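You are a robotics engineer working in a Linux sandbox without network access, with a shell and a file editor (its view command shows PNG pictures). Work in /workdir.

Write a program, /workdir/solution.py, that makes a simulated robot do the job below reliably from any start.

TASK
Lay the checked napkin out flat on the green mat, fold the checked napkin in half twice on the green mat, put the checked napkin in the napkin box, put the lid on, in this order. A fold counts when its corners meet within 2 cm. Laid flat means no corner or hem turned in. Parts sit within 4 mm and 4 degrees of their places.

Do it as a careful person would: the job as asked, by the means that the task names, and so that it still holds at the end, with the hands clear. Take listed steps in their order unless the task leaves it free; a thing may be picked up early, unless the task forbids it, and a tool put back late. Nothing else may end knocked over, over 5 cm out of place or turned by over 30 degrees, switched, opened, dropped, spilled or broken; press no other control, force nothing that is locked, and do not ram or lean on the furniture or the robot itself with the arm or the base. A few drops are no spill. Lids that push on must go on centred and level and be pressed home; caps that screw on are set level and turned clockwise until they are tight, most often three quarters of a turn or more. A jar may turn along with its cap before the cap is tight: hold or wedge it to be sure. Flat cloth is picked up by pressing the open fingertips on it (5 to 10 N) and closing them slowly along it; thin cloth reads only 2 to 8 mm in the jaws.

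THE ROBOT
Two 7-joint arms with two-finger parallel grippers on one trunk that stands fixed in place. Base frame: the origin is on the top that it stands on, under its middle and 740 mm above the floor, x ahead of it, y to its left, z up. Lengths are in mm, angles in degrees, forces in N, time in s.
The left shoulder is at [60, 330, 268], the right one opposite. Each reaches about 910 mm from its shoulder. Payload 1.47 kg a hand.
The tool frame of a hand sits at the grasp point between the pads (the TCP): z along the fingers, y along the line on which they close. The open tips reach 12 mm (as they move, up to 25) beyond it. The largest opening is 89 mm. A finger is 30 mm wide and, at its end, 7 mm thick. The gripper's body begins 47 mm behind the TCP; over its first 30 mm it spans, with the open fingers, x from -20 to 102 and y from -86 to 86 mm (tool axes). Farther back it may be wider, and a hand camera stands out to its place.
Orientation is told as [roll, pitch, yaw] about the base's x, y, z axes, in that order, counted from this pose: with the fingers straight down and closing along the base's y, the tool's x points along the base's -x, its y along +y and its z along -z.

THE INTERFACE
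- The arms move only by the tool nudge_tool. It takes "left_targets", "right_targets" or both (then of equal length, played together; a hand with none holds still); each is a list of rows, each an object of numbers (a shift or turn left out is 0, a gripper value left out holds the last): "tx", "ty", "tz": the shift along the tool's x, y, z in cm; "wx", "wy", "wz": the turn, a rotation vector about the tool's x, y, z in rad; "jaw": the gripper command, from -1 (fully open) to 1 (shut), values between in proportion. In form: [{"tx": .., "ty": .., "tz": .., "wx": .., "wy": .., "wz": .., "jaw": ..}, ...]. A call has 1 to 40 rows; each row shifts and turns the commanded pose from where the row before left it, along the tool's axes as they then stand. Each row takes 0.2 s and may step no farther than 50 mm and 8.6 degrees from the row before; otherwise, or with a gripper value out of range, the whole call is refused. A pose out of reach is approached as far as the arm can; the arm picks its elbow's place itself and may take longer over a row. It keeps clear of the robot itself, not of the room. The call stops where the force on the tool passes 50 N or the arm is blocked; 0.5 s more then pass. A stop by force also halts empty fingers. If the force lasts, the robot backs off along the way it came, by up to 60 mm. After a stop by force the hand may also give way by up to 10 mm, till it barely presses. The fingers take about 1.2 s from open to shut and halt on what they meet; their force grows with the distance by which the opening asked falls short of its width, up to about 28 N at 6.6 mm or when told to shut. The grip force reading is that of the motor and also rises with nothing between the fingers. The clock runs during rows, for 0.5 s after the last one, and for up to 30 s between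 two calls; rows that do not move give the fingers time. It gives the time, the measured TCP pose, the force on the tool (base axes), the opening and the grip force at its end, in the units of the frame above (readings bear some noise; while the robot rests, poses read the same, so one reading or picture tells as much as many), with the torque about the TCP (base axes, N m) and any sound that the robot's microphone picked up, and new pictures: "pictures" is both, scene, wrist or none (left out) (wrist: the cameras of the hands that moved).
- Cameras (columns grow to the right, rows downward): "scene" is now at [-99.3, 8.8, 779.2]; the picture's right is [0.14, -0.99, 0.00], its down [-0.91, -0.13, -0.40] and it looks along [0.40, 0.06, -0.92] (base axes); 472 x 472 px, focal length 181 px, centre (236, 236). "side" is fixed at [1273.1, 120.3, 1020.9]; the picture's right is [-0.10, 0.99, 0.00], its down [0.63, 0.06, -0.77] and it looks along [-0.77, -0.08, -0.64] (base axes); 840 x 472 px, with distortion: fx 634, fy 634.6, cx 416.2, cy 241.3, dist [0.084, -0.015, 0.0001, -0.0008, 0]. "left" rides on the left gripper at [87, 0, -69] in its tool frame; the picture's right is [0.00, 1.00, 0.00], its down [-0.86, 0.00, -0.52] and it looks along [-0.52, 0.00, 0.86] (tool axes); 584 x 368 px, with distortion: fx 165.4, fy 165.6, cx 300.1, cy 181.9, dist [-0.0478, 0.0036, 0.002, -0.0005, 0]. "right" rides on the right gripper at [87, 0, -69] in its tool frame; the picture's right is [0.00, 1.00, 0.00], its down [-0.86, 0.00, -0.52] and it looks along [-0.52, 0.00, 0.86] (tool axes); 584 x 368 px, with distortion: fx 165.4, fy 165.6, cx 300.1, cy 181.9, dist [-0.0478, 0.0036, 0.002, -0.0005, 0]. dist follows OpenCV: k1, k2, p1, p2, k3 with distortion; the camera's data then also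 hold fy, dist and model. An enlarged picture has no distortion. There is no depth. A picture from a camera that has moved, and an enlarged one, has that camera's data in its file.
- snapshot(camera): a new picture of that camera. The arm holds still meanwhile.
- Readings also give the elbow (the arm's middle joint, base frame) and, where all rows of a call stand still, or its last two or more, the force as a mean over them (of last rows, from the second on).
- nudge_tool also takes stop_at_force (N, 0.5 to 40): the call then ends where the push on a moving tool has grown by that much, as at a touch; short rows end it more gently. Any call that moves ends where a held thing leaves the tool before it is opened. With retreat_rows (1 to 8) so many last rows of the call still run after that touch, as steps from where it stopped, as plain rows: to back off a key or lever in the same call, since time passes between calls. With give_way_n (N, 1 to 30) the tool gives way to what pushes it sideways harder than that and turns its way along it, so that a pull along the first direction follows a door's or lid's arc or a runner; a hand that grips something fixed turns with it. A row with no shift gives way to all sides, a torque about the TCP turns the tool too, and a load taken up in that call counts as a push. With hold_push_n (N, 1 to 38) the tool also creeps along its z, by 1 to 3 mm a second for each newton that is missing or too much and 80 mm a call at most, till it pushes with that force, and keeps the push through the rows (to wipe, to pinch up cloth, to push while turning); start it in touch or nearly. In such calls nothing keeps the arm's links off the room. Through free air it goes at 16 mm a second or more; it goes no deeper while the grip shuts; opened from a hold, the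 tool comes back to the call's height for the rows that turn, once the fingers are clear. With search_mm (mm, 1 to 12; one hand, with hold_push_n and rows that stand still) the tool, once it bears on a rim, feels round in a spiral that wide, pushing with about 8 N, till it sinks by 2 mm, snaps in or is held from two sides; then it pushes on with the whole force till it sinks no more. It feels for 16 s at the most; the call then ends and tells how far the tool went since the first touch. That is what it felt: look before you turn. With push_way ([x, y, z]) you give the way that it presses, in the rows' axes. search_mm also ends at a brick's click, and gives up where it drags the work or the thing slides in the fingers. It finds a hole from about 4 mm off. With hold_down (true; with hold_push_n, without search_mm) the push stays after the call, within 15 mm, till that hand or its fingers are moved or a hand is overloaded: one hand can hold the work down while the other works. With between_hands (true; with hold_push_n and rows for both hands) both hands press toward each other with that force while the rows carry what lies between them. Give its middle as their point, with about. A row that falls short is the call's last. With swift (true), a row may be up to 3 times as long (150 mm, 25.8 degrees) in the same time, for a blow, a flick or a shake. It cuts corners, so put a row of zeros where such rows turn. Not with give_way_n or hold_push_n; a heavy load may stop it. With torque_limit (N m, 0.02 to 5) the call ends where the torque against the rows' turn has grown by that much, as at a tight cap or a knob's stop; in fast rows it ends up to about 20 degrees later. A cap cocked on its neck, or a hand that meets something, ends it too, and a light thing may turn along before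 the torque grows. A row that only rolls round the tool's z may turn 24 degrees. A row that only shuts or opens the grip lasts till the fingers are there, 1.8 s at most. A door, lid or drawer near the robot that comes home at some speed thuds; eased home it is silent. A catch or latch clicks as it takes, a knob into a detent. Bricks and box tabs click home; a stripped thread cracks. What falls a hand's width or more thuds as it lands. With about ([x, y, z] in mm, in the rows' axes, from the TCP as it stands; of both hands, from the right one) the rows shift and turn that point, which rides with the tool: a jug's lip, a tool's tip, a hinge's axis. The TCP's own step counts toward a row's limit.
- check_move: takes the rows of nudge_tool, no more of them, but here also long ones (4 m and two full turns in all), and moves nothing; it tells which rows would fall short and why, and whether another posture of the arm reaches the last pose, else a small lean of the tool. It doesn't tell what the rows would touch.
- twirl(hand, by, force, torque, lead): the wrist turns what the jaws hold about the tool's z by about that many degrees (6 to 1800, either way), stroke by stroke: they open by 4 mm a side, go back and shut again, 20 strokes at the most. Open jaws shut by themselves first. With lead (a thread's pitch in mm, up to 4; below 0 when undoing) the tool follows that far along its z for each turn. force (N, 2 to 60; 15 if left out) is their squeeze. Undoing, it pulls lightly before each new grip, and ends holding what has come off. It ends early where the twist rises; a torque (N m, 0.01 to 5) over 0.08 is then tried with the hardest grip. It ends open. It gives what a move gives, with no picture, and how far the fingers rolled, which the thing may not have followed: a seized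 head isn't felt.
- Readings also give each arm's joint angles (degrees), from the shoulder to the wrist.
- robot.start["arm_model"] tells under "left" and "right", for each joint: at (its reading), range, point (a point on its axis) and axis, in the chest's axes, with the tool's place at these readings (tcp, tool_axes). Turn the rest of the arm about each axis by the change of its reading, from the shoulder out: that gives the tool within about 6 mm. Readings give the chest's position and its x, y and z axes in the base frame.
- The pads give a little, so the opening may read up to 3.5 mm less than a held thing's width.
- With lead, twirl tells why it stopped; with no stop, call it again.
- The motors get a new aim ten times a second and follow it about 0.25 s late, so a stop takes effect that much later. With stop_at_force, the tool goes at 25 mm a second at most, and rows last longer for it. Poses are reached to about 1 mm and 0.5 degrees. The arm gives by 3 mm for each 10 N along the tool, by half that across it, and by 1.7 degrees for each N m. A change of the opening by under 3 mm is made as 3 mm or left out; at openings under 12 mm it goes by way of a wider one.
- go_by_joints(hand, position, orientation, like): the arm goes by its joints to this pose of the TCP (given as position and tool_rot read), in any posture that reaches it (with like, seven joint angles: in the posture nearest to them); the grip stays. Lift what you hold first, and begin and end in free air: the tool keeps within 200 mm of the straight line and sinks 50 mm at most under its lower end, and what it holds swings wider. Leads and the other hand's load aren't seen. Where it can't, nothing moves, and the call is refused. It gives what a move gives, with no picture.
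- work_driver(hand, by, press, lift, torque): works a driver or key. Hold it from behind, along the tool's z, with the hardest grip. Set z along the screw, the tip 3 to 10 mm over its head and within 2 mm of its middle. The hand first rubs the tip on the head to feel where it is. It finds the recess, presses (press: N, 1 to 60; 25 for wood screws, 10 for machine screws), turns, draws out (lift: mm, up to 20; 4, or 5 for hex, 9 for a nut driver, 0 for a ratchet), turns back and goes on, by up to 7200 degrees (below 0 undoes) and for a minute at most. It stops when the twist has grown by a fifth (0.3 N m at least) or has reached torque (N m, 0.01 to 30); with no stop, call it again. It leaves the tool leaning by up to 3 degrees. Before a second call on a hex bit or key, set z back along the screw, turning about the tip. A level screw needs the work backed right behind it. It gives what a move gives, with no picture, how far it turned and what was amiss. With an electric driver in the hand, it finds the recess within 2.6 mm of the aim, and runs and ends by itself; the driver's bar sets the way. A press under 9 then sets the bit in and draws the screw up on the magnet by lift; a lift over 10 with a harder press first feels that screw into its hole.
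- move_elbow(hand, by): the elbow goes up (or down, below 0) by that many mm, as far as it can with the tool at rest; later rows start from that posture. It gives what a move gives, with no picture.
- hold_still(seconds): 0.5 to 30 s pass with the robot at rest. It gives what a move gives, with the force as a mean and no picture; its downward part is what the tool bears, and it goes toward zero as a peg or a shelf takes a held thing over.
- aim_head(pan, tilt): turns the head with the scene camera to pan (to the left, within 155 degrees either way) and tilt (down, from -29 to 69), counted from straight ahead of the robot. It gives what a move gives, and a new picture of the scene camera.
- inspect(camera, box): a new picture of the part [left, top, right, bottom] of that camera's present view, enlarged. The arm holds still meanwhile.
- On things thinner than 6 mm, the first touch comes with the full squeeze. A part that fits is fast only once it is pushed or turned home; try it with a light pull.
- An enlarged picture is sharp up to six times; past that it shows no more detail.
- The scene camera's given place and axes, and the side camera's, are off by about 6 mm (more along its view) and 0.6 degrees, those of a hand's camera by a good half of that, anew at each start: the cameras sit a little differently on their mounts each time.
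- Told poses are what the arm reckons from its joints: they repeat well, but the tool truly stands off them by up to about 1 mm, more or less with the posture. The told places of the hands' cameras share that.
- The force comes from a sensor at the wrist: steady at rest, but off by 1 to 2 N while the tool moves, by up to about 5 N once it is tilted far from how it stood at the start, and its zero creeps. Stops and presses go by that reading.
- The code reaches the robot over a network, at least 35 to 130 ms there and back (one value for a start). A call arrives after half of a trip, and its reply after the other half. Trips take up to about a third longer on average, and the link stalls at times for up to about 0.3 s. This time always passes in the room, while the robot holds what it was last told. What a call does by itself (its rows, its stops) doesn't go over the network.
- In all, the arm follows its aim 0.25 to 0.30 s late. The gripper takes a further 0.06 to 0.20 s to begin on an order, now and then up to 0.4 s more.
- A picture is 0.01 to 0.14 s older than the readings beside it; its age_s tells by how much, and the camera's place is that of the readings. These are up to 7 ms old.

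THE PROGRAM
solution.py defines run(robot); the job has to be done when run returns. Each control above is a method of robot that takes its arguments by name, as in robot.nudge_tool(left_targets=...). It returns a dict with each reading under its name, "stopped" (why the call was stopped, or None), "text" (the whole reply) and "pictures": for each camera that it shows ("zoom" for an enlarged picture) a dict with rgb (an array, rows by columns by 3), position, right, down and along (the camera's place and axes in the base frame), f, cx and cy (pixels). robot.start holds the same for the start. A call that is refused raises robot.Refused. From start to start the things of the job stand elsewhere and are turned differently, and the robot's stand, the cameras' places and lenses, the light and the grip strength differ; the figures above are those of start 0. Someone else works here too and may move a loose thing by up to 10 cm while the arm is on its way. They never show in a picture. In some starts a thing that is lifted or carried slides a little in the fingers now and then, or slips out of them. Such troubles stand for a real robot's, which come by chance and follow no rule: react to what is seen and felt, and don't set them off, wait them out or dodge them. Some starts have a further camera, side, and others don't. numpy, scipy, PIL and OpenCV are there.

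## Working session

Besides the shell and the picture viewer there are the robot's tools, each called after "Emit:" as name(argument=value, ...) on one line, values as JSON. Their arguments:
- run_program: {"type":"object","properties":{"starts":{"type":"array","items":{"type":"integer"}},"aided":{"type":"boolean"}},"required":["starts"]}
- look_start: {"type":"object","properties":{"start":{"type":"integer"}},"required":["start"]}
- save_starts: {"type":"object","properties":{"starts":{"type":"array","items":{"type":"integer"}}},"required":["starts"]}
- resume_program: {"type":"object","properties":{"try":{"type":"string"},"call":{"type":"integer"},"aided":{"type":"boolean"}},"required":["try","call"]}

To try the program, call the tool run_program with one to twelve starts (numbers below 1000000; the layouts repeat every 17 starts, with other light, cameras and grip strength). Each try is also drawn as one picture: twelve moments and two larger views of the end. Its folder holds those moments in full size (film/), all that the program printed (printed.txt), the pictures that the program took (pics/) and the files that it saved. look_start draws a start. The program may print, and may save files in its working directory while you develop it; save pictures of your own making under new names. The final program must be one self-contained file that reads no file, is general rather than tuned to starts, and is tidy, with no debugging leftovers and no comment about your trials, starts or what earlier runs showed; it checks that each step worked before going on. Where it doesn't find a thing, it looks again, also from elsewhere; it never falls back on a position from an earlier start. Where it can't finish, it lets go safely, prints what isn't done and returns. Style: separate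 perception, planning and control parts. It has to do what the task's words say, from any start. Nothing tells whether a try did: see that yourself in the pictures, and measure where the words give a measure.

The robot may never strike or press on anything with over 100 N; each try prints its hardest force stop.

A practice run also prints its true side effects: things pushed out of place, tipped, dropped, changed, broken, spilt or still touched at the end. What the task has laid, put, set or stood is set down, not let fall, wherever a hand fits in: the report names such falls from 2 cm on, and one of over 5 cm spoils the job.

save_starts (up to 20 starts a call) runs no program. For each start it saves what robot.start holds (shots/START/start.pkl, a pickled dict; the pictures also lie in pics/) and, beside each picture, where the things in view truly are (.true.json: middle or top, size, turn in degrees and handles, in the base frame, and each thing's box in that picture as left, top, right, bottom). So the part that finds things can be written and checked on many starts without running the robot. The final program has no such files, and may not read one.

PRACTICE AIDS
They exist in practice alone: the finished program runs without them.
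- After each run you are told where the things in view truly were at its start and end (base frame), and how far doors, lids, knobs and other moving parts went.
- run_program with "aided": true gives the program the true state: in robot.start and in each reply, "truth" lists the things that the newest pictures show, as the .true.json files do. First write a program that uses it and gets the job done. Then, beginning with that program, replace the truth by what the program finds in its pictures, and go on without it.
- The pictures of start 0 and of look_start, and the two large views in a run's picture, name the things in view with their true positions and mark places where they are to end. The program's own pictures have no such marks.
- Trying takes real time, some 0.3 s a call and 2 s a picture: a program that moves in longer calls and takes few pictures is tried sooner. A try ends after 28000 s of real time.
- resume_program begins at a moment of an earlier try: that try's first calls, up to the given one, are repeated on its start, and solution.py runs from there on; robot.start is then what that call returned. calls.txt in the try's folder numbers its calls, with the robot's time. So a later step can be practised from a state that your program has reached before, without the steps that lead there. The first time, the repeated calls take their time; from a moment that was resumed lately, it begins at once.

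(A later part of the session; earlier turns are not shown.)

View /workdir/v/m.png

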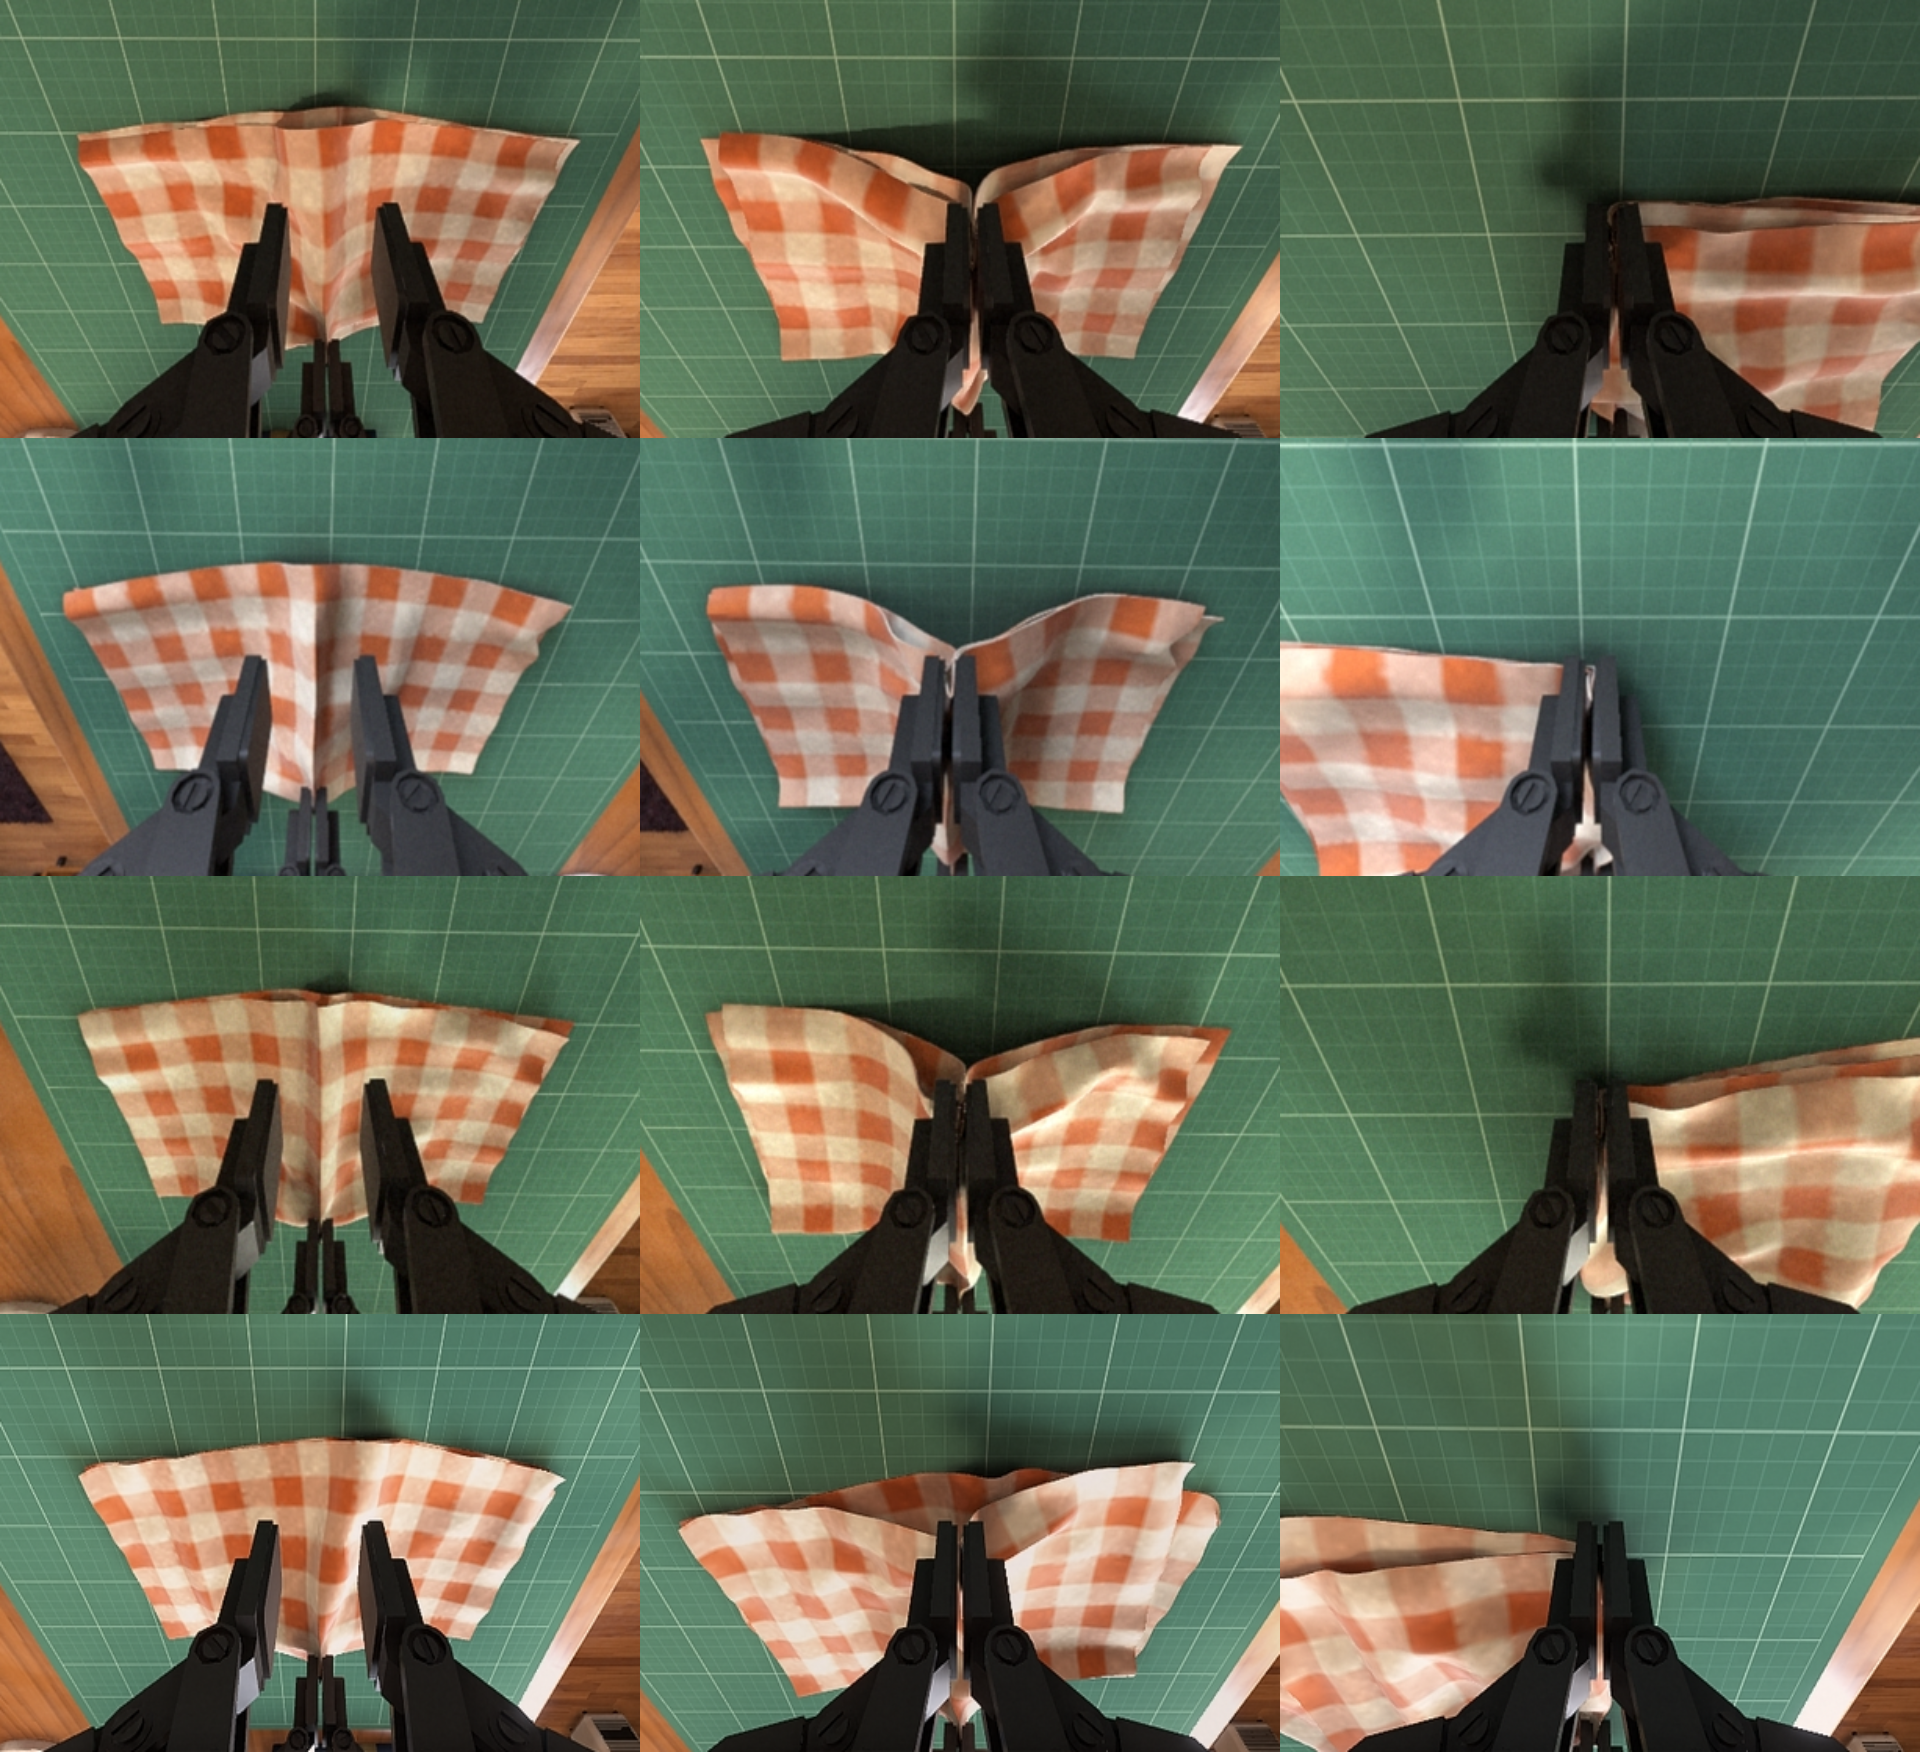

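```bash
cd /workdir; cat src/a_base.py src/c_plan.py
```

```text
"""Lays a napkin out flat, folds it twice, puts it in its box and puts the lid on.

The file has five parts: geometry, perception, planning, control and the job itself.
Lengths are in mm, angles in degrees, forces in N; places are in the robot's base frame.
"""
import itertools
from dataclasses import dataclass, field, replace

import cv2
import numpy as np
from scipy.optimize import least_squares
from scipy.spatial.transform import Rotation

HANDS = ('left', 'right')
SHOULDER = {'left': np.array([60., 330.]), 'right': np.array([60., -330.])}
UP = np.array([0., 0., 1.])


class Setback(Exception):
    """A step did not work out; it may be tried again after a new look."""


class GiveUp(Exception):
    """The job cannot be finished."""


# ======================================================================================
# Geometry
# ======================================================================================

def length(v):
    return float(np.linalg.norm(v))


def unit(v):
    return np.asarray(v, float) / max(length(v), 1e-9)


def heading(v):
    return float(np.degrees(np.arctan2(v[1], v[0])))


def way(angle):
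    return np.array([np.cos(np.radians(angle)), np.sin(np.radians(angle))])


def left_of(v):
    return np.array([-v[1], v[0]])


def wrap(angle, period=360):
    return (angle + period / 2) % period - period / 2


def turned(v, angle):
    c, s = way(angle)
    return np.asarray(v) @ np.array([[c, s], [-s, c]])


def normal_toward(along, toward):
    """The unit normal of a direction, on the side that `toward` points to."""
    normal = left_of(unit(along))
    return normal if normal @ toward >= 0 else -normal


def at_height(xy, z):
    xy = np.asarray(xy, float)
    return np.concatenate([xy, np.full(xy.shape[:-1] + (1,), float(z))], -1)


def distance_to_segment(points, a, b):
    share = np.clip((points - a) @ (b - a) / max((b - a) @ (b - a), 1e-9), 0, 1)
    return np.linalg.norm(points - a - np.multiply.outer(share, b - a), axis=-1)


def fit_line(points):
    """A point on the line through the points, its way from first to last, and the scatter."""
    middle = points.mean(0)
    along = np.linalg.svd(points - middle, full_matrices=False)[2][0]
    along = along if along @ (points[-1] - points[0]) >= 0 else -along
    return middle, along, float(np.std((points - middle) @ left_of(along)))


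def crossing(point_a, way_a, point_b, way_b):
    steps = np.linalg.lstsq(np.stack([way_a, -way_b], 1), point_b - point_a, rcond=None)[0]
    return point_a + steps[0] * way_a


def gap_between(a, b):
    """How far two convex polygons are apart at least; below zero where they overlap."""
    normals = [left_of(unit(q - p)) for shape in (a, b) for p, q in zip(shape, np.roll(shape, 1, 0))]
    return max(max((a @ n).min() - (b @ n).max(), (b @ n).min() - (a @ n).max()) for n in normals)


@dataclass
class Block:
    """An upright square block: the box, or the lid without its bow."""
    centre: np.ndarray
    yaw: float
    side: float
    top: float
    foot: float = 0.

    def corners(self):
        return self.centre + np.array([way(self.yaw + 45 + 90 * k) for k in range(4)]) * self.side / 2 ** .5

    def vertices(self):
        return np.vstack([at_height(self.corners(), self.foot), at_height(self.corners(), self.top)])


# ======================================================================================
# Planning
# ======================================================================================
# A pose is [x, y, z, yaw, lean about x, lean about y] of a TCP. Its yaw is not wrapped, so
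# that it also tells how far the wrist is wound. A stance is a dict of poses by hand.

TIP = 24.5             # how far nearly shut fingertips reach beyond the TCP
FREE_HEIGHT = 110.     # a TCP this high clears everything on the table
INSET = 17.            # from a side hem to the middle of a finger
DEEP, SHALLOW = 39., 15.    # from the held hem to the middle of a pinch
BITE = 32.             # from the crease of the folded napkin to the inner fingers that take it
SCOOP_LEAN = 2.5
NARROW_GAP = 121.      # the least distance between the hands when their cameras point outward
PACKED_RUN = 150.      # from the wall behind the packed napkin to the fingers on its crease
NEARLY_FLAT = 0.75     # the share of the napkin's area from which its four edges are taken to be in sight
REST = {'left': np.array([300., 480., 260., -180., 0., 0.]),
        'right': np.array([300., -480., 260., -180., 0., 0.])}


def pose_at(xy, z, yaw, lean=(0., 0.)):
    return np.array([xy[0], xy[1], z, yaw, lean[0], lean[1]], float)


def finger_reach(opening):
    """How far the fingertips reach beyond the TCP; they swing on links."""
    return np.sqrt(53.4 ** 2 - (opening / 2 - 9) ** 2) - 27.9


def shifted(pose, xy=(0., 0.), z=0.):
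    return pose + np.array([xy[0], xy[1], z, 0, 0, 0])


def raised(pose, z=FREE_HEIGHT):
    return shifted(pose, z=max(z - pose[2], 0))


def lifted(stance, z):
    return {hand: shifted(pose, z=z) for hand, pose in stance.items()}


def tool_axes(pose):
    turn = Rotation.from_rotvec([*pose[4:], 0], degrees=True) * Rotation.from_euler('z', pose[3], degrees=True)
    return turn.as_matrix() @ np.diag([-1., 1., -1.])


def easy_yaw(hand, xy):
    """The yaw at which the wrist is in the middle of its range."""
    return heading(np.asarray(xy[:2]) - SHOULDER[hand]) - 180


def yaws_closing_along(hand, xy, direction):
    yaw = easy_yaw(hand, xy)
    yaw += wrap(heading(direction) - 90 - yaw, 180)
    return [yaw, yaw - 180, yaw + 180]


def wrist_of(pose):
    return pose[:3] + 282 * np.array([np.radians(pose[5]), -np.radians(pose[4]), 1])


def arm_slack(hand, pose):
    """How far a pose is from the arm's limits of reach and wrist turn; below zero beyond them."""
    reach = 720 - length(wrist_of(pose) - [*SHOULDER[hand], 268])
    from_base = length(pose[:2] - SHOULDER[hand]) - np.interp(pose[2], (100, 280), (200, 170))
    twist = 152 - abs(pose[3] - easy_yaw(hand, pose))
    return min(reach, from_base, twist, pose[0] - np.interp(pose[2], (100, 250), (140, 85)))


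def forearm_points(hand, pose):
    shoulder, wrist = np.array([*SHOULDER[hand], 268]), wrist_of(pose)
    span, along = min(length(wrist - shoulder), 728), unit(wrist - shoulder)
    ahead = (298 ** 2 + span ** 2 - 431 ** 2) / (2 * span)
    elbow = shoulder + ahead * along + np.sqrt(max(298 ** 2 - ahead ** 2, 0)) * unit(UP - along[2] * along)
    return np.vstack([np.linspace(elbow, wrist, 10), np.linspace(wrist, pose[:3], 6)[1:-1]])


def hand_footprint(pose):
    return pose[:2] + turned(np.array([[45., 90.], [-125., 90.], [-125., -90.], [45., -90.]]), pose[3])


def pair_slack(stance):
    """How much room the two arms and hands leave each other."""
    left, right = (forearm_points(hand, stance[hand]) for hand in HANDS)
    arms = np.linalg.norm(left[:, None] - right, axis=-1).min() - 105
    if length(stance['left'][:2] - stance['right'][:2]) > 400:
        return arms
    return min(arms, gap_between(*(hand_footprint(stance[hand]) for hand in HANDS)) - 10)


def slack(stances):
    """The least room along a list of stances."""
    least = np.inf
    for stance in stances:
        least = min([least] + [arm_slack(hand, pose) for hand, pose in stance.items()])
        if len(stance) == 2 and least >= 0:
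            least = min(least, pair_slack(stance))
        if least < 0:
            break
    return least


def parted(stance):
    """A stance with the hands drawn away from each other."""
    apart = 70 * unit((stance['left'] - stance['right'])[:2])
    return {hand: hover_pose(hand, pose[:2] + sign * apart, pose[2], pose[3])
            for (hand, pose), sign in zip(stance.items(), (1, -1))}


def swing(start, end):
    """Stances that take each hand from one pose to another on an arc round its arm's base."""
    def polar(hand, pose):
        offset = pose[:2] - SHOULDER[hand]
        return np.array([length(offset), heading(offset), *pose[2:]])

    def between(share):
        mixed = {hand: (1 - share) * polar(hand, start[hand]) + share * polar(hand, end[hand]) for hand in HANDS}
        return {hand: np.array([*SHOULDER[hand] + p[0] * way(p[1]), *p[2:]]) for hand, p in mixed.items()}

    rates = [100 * (between(a)[hand] - between(b)[hand]) for hand in HANDS for a, b in ((0, 0.01), (0.99, 1))]
    count = int(max(max(length(rate[:3]) / 48, length(rate[3:]) / 8.3) for rate in rates)) + 1
    return [between((k + 1) / count) for k in range(count)]


def plan_travel(now, goal):
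    """Stances that take both hands through free air to a goal without meeting."""
    def path(stops):
        return [start] + [stance for a, b in zip([start] + stops, stops + [end]) for stance in swing(a, b)]

    def room(stances):
        return min(map(pair_slack, stances))

    start, end = ({hand: raised(stance[hand]) for hand in HANDS} for stance in (now, goal))
    detours = ([[]] + [[{**start, hand: end[hand]}] for hand in HANDS]
               + [[{**end, hand: REST[hand]}] for hand in HANDS] + [[REST]])
    routes = [before + detour + after for detour in detours
              for before in ([], [parted(start)]) for after in ([], [parted(end)])]
    enough = min(5, pair_slack(start) - 1, pair_slack(end) - 1)
    best = next((p for p in map(path, routes) if room(p) >= enough), None) or max(map(path, routes), key=room)
    return best[:-1] + [end, goal][:1 + any(goal[hand][2] < FREE_HEIGHT for hand in HANDS)]


def work_centre(mat):
    """The place on the mat where both hands work best."""
    return np.clip([390., 0.], mat.centre - [45, 80], mat.centre + [45, 80])


def survey_pose(centre):
    return pose_at(centre - [70, 0], 370, -180, (0, -12))


def hover_pose(hand, xy, z, yaw=None):
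    """A pose over a place, drawn toward or away from the arm's base as far as its reach needs."""
    offset = np.maximum(xy, [150, -np.inf]) - SHOULDER[hand]
    radius = np.clip(length(offset), 215, np.sqrt(712 ** 2 - (z + 14) ** 2))
    return pose_at(SHOULDER[hand] + radius * unit(offset), z, easy_yaw(hand, xy) if yaw is None else yaw)


# ----- box and lid --------------------------------------------------------------------

def base_footprints():
    return [shoulder + 75 * np.array([way(a) for a in range(0, 360, 30)]) for shoulder in SHOULDER.values()]


def plan_route(block, goal, obstacles, mat):
    """Places that lead a block to its goal past the obstacles, the goal last; None if there is no way."""
    obstacles = obstacles + base_footprints()
    allowed = [min(8, gap_between(block.corners(), o) - 2, gap_between(goal.corners(), o) - 2) for o in obstacles]
    middle = (block.centre + goal.centre) / 2
    detours = [[]] + [[replace(block, centre=middle + [dx, dy], yaw=yaw)]
                      for dx, dy in sorted(itertools.product(range(-180, 181, 60), repeat=2), key=length)
                      for yaw in (goal.yaw, block.yaw) if mat.low[0] < middle[0] + dx < mat.high[0] - 60]
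    for detour in detours:
        stops = [block, *detour, goal]
        places = [replace(block, centre=a.centre + share * (b.centre - a.centre), yaw=a.yaw + share * (b.yaw - a.yaw))
                  for a, b in zip(stops, stops[1:]) for share in np.linspace(0, 1, 9)[1:]]
        if all(gap_between(place.corners(), o) >= least for place in places for o, least in zip(obstacles, allowed)):
            return places
    return None


def riding_pose(pose, block, place):
    """Where a hand that holds a block goes when the block goes to another place."""
    turn = place.yaw - block.yaw
    return pose_at(place.centre + turned(pose[:2] - block.centre, turn), pose[2], pose[3] + turn)


def carried(block, grip, pose):
    """Where a block is once the hand that took it at `grip` has gone to `pose`."""
    turn = pose[3] - grip[3]
    return replace(block, centre=pose[:2] + turned(block.centre - grip[:2], turn), yaw=block.yaw + turn)


def grips_on(name, block, hand):
    """The poses in which a hand can take the box by a wall or the lid by its bow."""
    for k in range(4):
        outward = way(block.yaw + 90 * k)
        xy = block.centre + (name == 'box') * outward * (BOX.side / 2 - 1.5)
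        for yaw in yaws_closing_along(hand, xy, outward):
            yield pose_at(xy, 40 if name == 'box' else LID.top + 25, yaw)


def plan_carry(name, block, route, hand, cloth=None):
    """The poses of a hand that carries a block along a route, the grip first; None if it cannot."""
    def worth(poses):
        room = min(slack([{hand: pose} for pose in poses + [raised(poses[0]), raised(poses[-1])]]), 60)
        if cloth is not None and room > 0 and name == 'box':
            room *= np.clip(np.linalg.norm(cloth.outline - poses[0][:2], axis=1).min() / 60, 0.01, 1)
        return room

    best = max(([grip] + [riding_pose(grip, block, place) for place in route]
                for grip in grips_on(name, block, hand)), key=worth)
    return best if worth(best) > 0 else None


def parking_places(name, block, mat):
    """Places beside the work for the box or the lid, the nearest first."""
    side = 1 if name == 'box' else -1
    y = work_centre(mat)[1] + side * 385
    y = max(y, block.centre[1]) if side > 0 else min(y, block.centre[1])
    places = [replace(block, centre=np.array([x, y]), yaw=block.yaw - wrap(block.yaw, 90))
              for x in np.arange(mat.high[0] - 100, mat.low[0] + 100, -25)]
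    places = [p for p in places if min(gap_between(p.corners(), base) for base in base_footprints()) > 70]
    return sorted(places, key=lambda place: length(place.centre - block.centre))


def intruders(seen, known, mat):
    """Those of the blocks in sight that have come nearer to the work than they were."""
    def distance(block):
        return abs(block.centre[1] - work_centre(mat)[1])

    return {name: block for name, block in seen.items() if distance(block) < min(distance(known[name]), 385) - 35}


def plan_capping(lid, box, hand):
    """The grip on the lid and the place on the box that a hand can bring it to; None if it cannot."""
    def room(option):
        grip, seat = option
        end = riding_pose(grip, lid, seat)
        stances = [{hand: pose} for pose in (grip, raised(grip), end, raised(end, 150))]
        return min(slack(stances), 60) - 0.1 * abs(seat.yaw - lid.yaw)

    yaw = lid.yaw + wrap(box.yaw - lid.yaw, 90)
    seats = [replace(lid, centre=box.centre, yaw=yaw + turn) for turn in (0, 90, -90)]
    best = max(itertools.product(grips_on('lid', lid, hand), seats), key=room)
    return best if room(best) > 5 else None


def plan_lid_route(lid, seat, box, mat):
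    """Places that lead the lid to its seat, each with its height: low until it comes to the box."""
    places = [lid] + (plan_route(lid, seat, [], mat) or [seat])
    near = [gap_between(place.corners(), box.corners()) < 15 for place in places]
    return [(place, BOX.top + 7 if any(near[:k + 2]) else 8) for k, place in enumerate(places)]


def relay_place(lid, box, mat):
< truncated lines 367-427 >
...ems of a nearly flat napkin. A turned-in edge is left to hang, since a pinch would fix it."""
    short = shortfalls(cloth, outer_square(cloth))
    wear = 6 if last is not None and last.hold.kind == 'hem' else 25
    flaws = [(short[k] + short[k - 3] + 2 * max(NAPKIN - 4 - hold.width, 0) + wear * reuse(hold, last), hold)
             for k, hold in enumerate(edge_holds(cloth, SHALLOW))]
    return [replace(hold, width=NAPKIN) for _, hold in sorted(flaws, key=lambda item: item[0])]


def hem_end(cloth, corner, sign):
    """Where the hem that leaves a corner, ahead or back along the outline, is lost from sight."""
    points = cloth.along_outline(corner.index, 0, sign * (NAPKIN + 40))
    end, lag = 25, 14
    while end < len(points) - 1:
        run = unit(points[end] - points[0])
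        if (unit(points[end] - points[end - lag]) @ run < np.cos(np.radians(38))
                or length(points[end] - points[0]) > NAPKIN + 8):
            break
        end += 1
    run = unit(points[end - lag] - points[0])
    for k in range(50, end - 35, 20):
        if cloth.follows_checks(points[k] + 22 * sign * left_of(run), points[k + 10] - points[k - 10]) < 0.1:
            return points[k]
    return points[np.argmax((points[:end] - points[0]) @ run)]


def hem_holds(cloth, last):
    """Holds along a hem that runs out from a clear corner, the most promising first."""
    found = []
    for corner, sign in itertools.product([c for c in cloth.corners if c.clear], (1, -1)):
        end = hem_end(cloth, corner, sign)
        other = min(cloth.corners, key=lambda c: length(c.place - end))
        end, quality = (other.place, other.quality) if length(other.place - end) < 20 else (end, 0)
        reach = length(end - corner.place)
        whole = other.clear and quality > 0 and reach > NAPKIN - 22
        if reach > 0.62 * NAPKIN and cloth.share > 0.33:
            hold = replace(edge_hold(corner.place, end, cloth.centre, SHALLOW), width=NAPKIN)
            if not whole or cloth.share < 0.62:
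                hold = loose_hold(cloth, [p + (DEEP - SHALLOW) * hold.inward for p in hold.places], hold.inward)
            found.append((2 * reach / NAPKIN + corner.quality + quality + whole - reuse(hold, last), hold))
    return [hold for _, hold in sorted(found, key=lambda item: -item[0])]


def pair_holds(cloth):
    """Holds on two clear corners that are near enough to each other to share a hem."""
    pairs = itertools.combinations([corner for corner in cloth.corners if corner.clear], 2)
    return [loose_hold(cloth, [corner.place + 30 * corner.inward for corner in (a, b)],
                       normal_toward(b.place - a.place, a.inward + b.inward), depth=21)
            for a, b in sorted(pairs, key=lambda pair: -pair[0].quality - pair[1].quality)
            if 120 < length(a.place - b.place) < NAPKIN + 10]


def far_ends(cloth):
    points = cloth.outline[::2]
    apart = np.linalg.norm(points[:, None] - points, axis=-1)
    return points[list(np.unravel_index(apart.argmax(), apart.shape))]


def diagonal_holds(cloth):
    """Holds on both ends of a napkin that is drawn out along its diagonal; they lay it as a triangle."""
    a, b = far_ends(cloth)
    along = unit(b - a)
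    return [loose_hold(cloth, [a + 40 * along, b - 40 * along], side * normal_toward(along, cloth.centre - a),
                       width=min(length(b - a) + 44, 414)) for side in (1, -1) if length(b - a) > 1.1 * NAPKIN]


def triangle_holds(cloth, depth):
    """Holds on one end of a triangle and on its apex, far enough in to catch the top layer alone."""
    ends = far_ends(cloth)
    heights = np.abs((cloth.outline - ends[0]) @ left_of(unit(ends[1] - ends[0])))
    if length(ends[1] - ends[0]) < 1.1 * NAPKIN or heights.max() < 135 or not 0.36 < cloth.share < 0.7:
        return []
    apex = cloth.outline[heights.argmax()]
    if cloth.share * NAPKIN ** 2 > 0.78 * heights.max() * length(ends[1] - ends[0]):
        return []
    inside = apex + depth * (unit(ends[0] - apex) + unit(ends[1] - apex))
    edges = [edge_hold(apex, end, cloth.centre, DEEP) for end in sorted(ends, key=lambda e: -length(e - apex))]
    return [loose_hold(cloth, [inside, edge.places[1]], edge.inward) for edge in edges]


def tip_holds(cloth, clear, last):
    """Holds for one hand on the clear corners, or on the other tips of the outline; those that trailed first."""
    def promise(corner):
        trailed = last is not None and (corner.place - cloth.centre) @ last.course < 0
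        return corner.quality + length(corner.place - cloth.centre) / 150 + 0.5 * trailed

    tips = sorted((corner for corner in cloth.corners if corner.clear == clear), key=promise, reverse=True)
    ways = [tip.inward if clear else unit(tip.inward + unit(cloth.centre - tip.place)) for tip in tips]
    return [loose_hold(cloth, [tip.place + (29 if clear else 36) * inward], inward) for tip, inward in zip(tips, ways)]


def is_free(places, blocks):
    """Whether fingers that come down on the places keep clear of the box's walls and of the lid."""
    def outside(block):
        return np.abs(turned(places - block.centre, -block.yaw)).max(-1) - block.side / 2

    return (np.abs(outside(blocks['box'])) > 38) & (outside(blocks['lid']) > 38)


def heap_hold(cloth, blocks):
    depth = cv2.distanceTransform(cloth.mask.astype(np.uint8), cv2.DIST_L2, 5) * is_free(cloth.top.xy, blocks)
    place = cloth.top.xy[np.unravel_index(depth.argmax(), depth.shape)]
    return Hold('heap', [place], cloth.along_checks(place, way(90)))


def unfolding_holds(cloth, blocks, history):
    """The holds worth trying on a napkin that is not yet flat, the best first, given the lays so far."""
    last = history[-1] if history else None
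    kinds = [lay.hold.kind for lay in history]
    tries = len(list(itertools.takewhile('loose'.__eq__, reversed(kinds))))
    holds = square_holds(cloth, last) if cloth.share > NEARLY_FLAT else []
    if kinds[-1:] in (['tip'], ['heap']):
        holds += pair_holds(cloth) + diagonal_holds(cloth) + hem_holds(cloth, last)
    elif tries < 5:
        holds += triangle_holds(cloth, 38 + 12 * min(tries, 3)) + hem_holds(cloth, last)
    heap, tips = [heap_hold(cloth, blocks)], tip_holds(cloth, False, last)
    holds += tip_holds(cloth, True, last) + (tips + heap if history else heap + tips)
    return [hold for hold in holds if is_free(np.array(hold.places), blocks).all()]


def halving_hold(cloth, a, b, inward):
    """The hold on both ends of a line along which the napkin is to be folded."""
    along, inset = unit(b - a), min(INSET, (length(b - a) - NARROW_GAP) / 2)
    places = [cloth.between_stripes(place, left_of(along)) for place in (a + inset * along, b - inset * along)]
    return Hold('middle', places, normal_toward(places[1] - places[0], inward), 0, length(b - a))


def halving_holds(cloth):
    """The holds on the two lines that halve the napkin, each for either half to come out on top."""
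    corners = cloth_corners(cloth)
    middles = (corners + np.roll(corners, -1, 0)) / 2
    return [halving_hold(cloth, middles[k - 1], middles[k - 3], corners.mean(0) - middles[k]) for k in range(4)]


# ----- moves with the napkin ----------------------------------------------------------

@dataclass
class Grasp:
    """Which hand takes which place of a hold, and at what yaw."""
    hold: Hold
    yaws: dict

    @property
    def middle(self):
        return np.mean(self.hold.places, 0)

    @property
    def gap(self):
        return length(self.hold.places[0] - self.hold.places[-1])

    @property
    def start(self):
        return self.stance(self.middle, 0)

    def stance(self, middle, height, turn=0., gap=None):
        """The stance with the fingertips at a height and the hold's middle over a place."""
        scale = gap / self.gap if gap else 1
        return {hand: pose_at(middle + scale * turned(place - self.middle, turn), height + TIP, yaw + turn)
                for (hand, yaw), place in zip(self.yaws.items(), self.hold.places)}

    def pinning(self, opening):
        """The stance in which the inner fingers stand on the places and the outer ones are a little lower."""
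        lean = left_of(-SCOOP_LEAN * self.hold.inward)
        height = finger_reach(opening) - TIP - opening / 2 * np.radians(SCOOP_LEAN)
        stance = self.stance(self.middle - self.hold.inward * opening / 2, height)
        return {hand: pose_at(pose, pose[2], pose[3], lean) for hand, pose in stance.items()}

    def lift(self, middle, height, turn):
        """Stances that lift the napkin and bring it, turned, over another place."""
        return [self.stance(self.middle + share * (middle - self.middle), 70 + share ** .6 * (height - 70), share * turn)
                for share in np.linspace(0, 1, 7)]


def grasps_for(hold):
    """Every way to put hands on a hold."""
    closing = hold.closing or [hold.inward] * len(hold.places)
    for hands in itertools.permutations(HANDS, len(hold.places)):
        for yaws in itertools.product(*map(yaws_closing_along, hands, hold.places, closing)):
            grasp = Grasp(hold, dict(zip(hands, yaws)))
            if slack([grasp.start, lifted(grasp.start, FREE_HEIGHT)]) >= 0:
                yield grasp


@dataclass
class Lay:
    """How the hands lay the napkin down: turned by `turn`, along `course`, counted from `origin`."""
    grasp: Grasp
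    turn: float
    course: np.ndarray
    origin: np.ndarray
    profile: list

    @property
    def hold(self):
        return self.grasp.hold

    def stances(self, gap=None):
        return [self.grasp.stance(self.origin + run * self.course, height, self.turn, gap)
                for run, height in self.profile]

    def lift(self):
        run, height = self.profile[0]
        return self.grasp.lift(self.origin + run * self.course, height, self.turn)


def feasible(options, stances_of):
    """Of lays with their costs, those that the arms have room for: the cheapest for each grasp and course."""
    given = set()
    for _, lay in sorted(options, key=lambda option: option[0]):
        key = (id(lay.grasp), *lay.course)
        if key not in given and slack(stances_of(lay)) > 3 and slack(lay.lift()) >= 0:
            given.add(key)
            yield lay


def plan_hang(hold, mat):
    """Lifts a hold high with one hand and trails the cloth out across the mat."""
    profile = [(-450, 425), (-435, 385), (-350, 330), (-200, 190), (-50, 45), (0, 12)]
    options = []
    for grasp, side, dx in itertools.product(grasps_for(hold), (1, -1), (0, 40, -40)):
        course = way(90 * side)
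        origin = np.clip(work_centre(mat) + [dx, 0] + 200 * course, mat.low + 50, mat.high - 50)
        turn = wrap(heading(-course) - heading(hold.inward))
        options.append((abs(dx) + 0.1 * abs(turn) + 30 * (side < 0), Lay(grasp, turn, course, origin, profile)))
    return feasible(options, Lay.stances)


def plan_spread(hold, mat):
    """Lifts a hold with both hands and lays the napkin out by trailing it; the origin is where they let go."""
    diagonal = hold.width > NAPKIN
    drop = (260 if diagonal else NAPKIN) - hold.depth
    ending = ([(-65, 30), (-30, 5), (-25, 3)] if hold.kind == 'hem' else [(-35, 42), (8, hold.depth - 4), (-10, 7)])
    middles = [np.clip(work_centre(mat) + shift, mat.centre - [55, 115], mat.centre + [55, 115])
               for shift in ((0, 0), (-50, 0), (50, 30), (-50, -60), (0, 60), (50, 90))]
    options = []
    for grasp, course, spare in itertools.product(grasps_for(hold), (180, 0, 90, -90), (65, 25, -15)):
        turn = wrap(course + 180 - heading(hold.inward))
        travel = drop + spare + 10
        profile = [(-travel, drop + 17), (12 - travel, drop - 13), (-0.55 * travel, 0.56 * drop)] + ending
        for rank, middle in enumerate(middles):
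            lay = Lay(grasp, turn, way(course), middle + (NAPKIN / 2 - hold.depth) * way(course), profile)
            cost = 0.2 * abs(turn) + (150 if diagonal else 25) * abs(way(course)[1]) + 3 * rank - spare
            options.append((cost, lay))
    return feasible(options, lambda lay: lay.stances(hold.width - 2 * INSET))


def plan_unfolding(holds, mat):
    for hold in holds:
        yield from itertools.islice((plan_spread if len(hold.places) == 2 else plan_hang)(hold, mat), 2)


def facing(xy):
    """The heading across which two hands stand side by side over a place with their wrists wound alike."""
    return (easy_yaw('left', xy + [0, 60]) + easy_yaw('right', xy - [0, 60])) / 2 + 180


def plan_fold(holds, mat, blocks, courses):
    """Lifts the napkin by a halving line and trails both halves down; the origin is where the crease comes to lie."""
    profile = [(-235, 178), (-228, 140), (-190, 110), (-120, 65), (-55, 25), (-20, 8), (-14, 4)]
    best = np.clip([410., 0.], mat.low + 100, mat.high - 100)
    options = []
    for rank, hold in enumerate(holds):
        outline = np.array([[1, 1], [1, -1], [-1, -1], [-1, 1]]) * [NAPKIN / 4, hold.width / 2]
        for grasp, shift, course in itertools.product(
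                grasps_for(hold), itertools.product((0, -25, 25, -50, -85), (0, -35, 35, -70)), courses):
            middle = best + shift
            course += facing(middle)
            lay = Lay(grasp, wrap(course + 180 - heading(hold.inward)), way(course), middle + NAPKIN / 4 * way(course), profile)
            trail = middle + turned(outline * [1.5, 1] - [NAPKIN / 8, 0], course)
            if (mat.margin(middle + turned(outline, course)) > 15
                    and min(gap_between(trail, block.corners()) for block in blocks.values()) > 15):
                options.append((10 * rank + 0.3 * length(shift) + 0.1 * abs(lay.turn), lay))
    return feasible(options, Lay.stances)


def first_folds(cloth, mat, blocks):
    return plan_fold(halving_holds(cloth), mat, blocks, (90, -90))


def second_folds(cloth, toward_crease, mat, blocks):
    """The lays across the first fold; the first place of their holds is the one at its crease."""
    holds = sorted(halving_holds(cloth), key=lambda hold: hold.width)[:2]
    holds = [replace(hold, places=sorted(hold.places, key=lambda place: -place @ toward_crease)) for hold in holds]
    return plan_fold(holds, mat, blocks, (0, 180))


def plan_packing(cloth, toward_crease, box):
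    """Lifts the folded napkin by its crease and draws it over a wall into the box; the origin is that wall."""
    crease = min(edge_holds(cloth, BITE), key=lambda hold: hold.inward @ toward_crease)
    profile = [(-30, 190), (-25, 150), (40, 125), (80, 98), (100, 55), (118, 24), (PACKED_RUN, 13)]
    options = []
    for grasp, k in itertools.product(grasps_for(replace(crease, places=[np.mean(crease.places, 0)])), range(4)):
        course = way(box.yaw + 90 * k)
        turn = wrap(heading(-course) - heading(crease.inward))
        lay = Lay(grasp, turn, course, box.centre - BOX_INSIDE / 2 * course, profile)
        options.append((abs(turn) - min(slack(lay.stances()), 40), lay))
    return feasible(options, Lay.stances)
```

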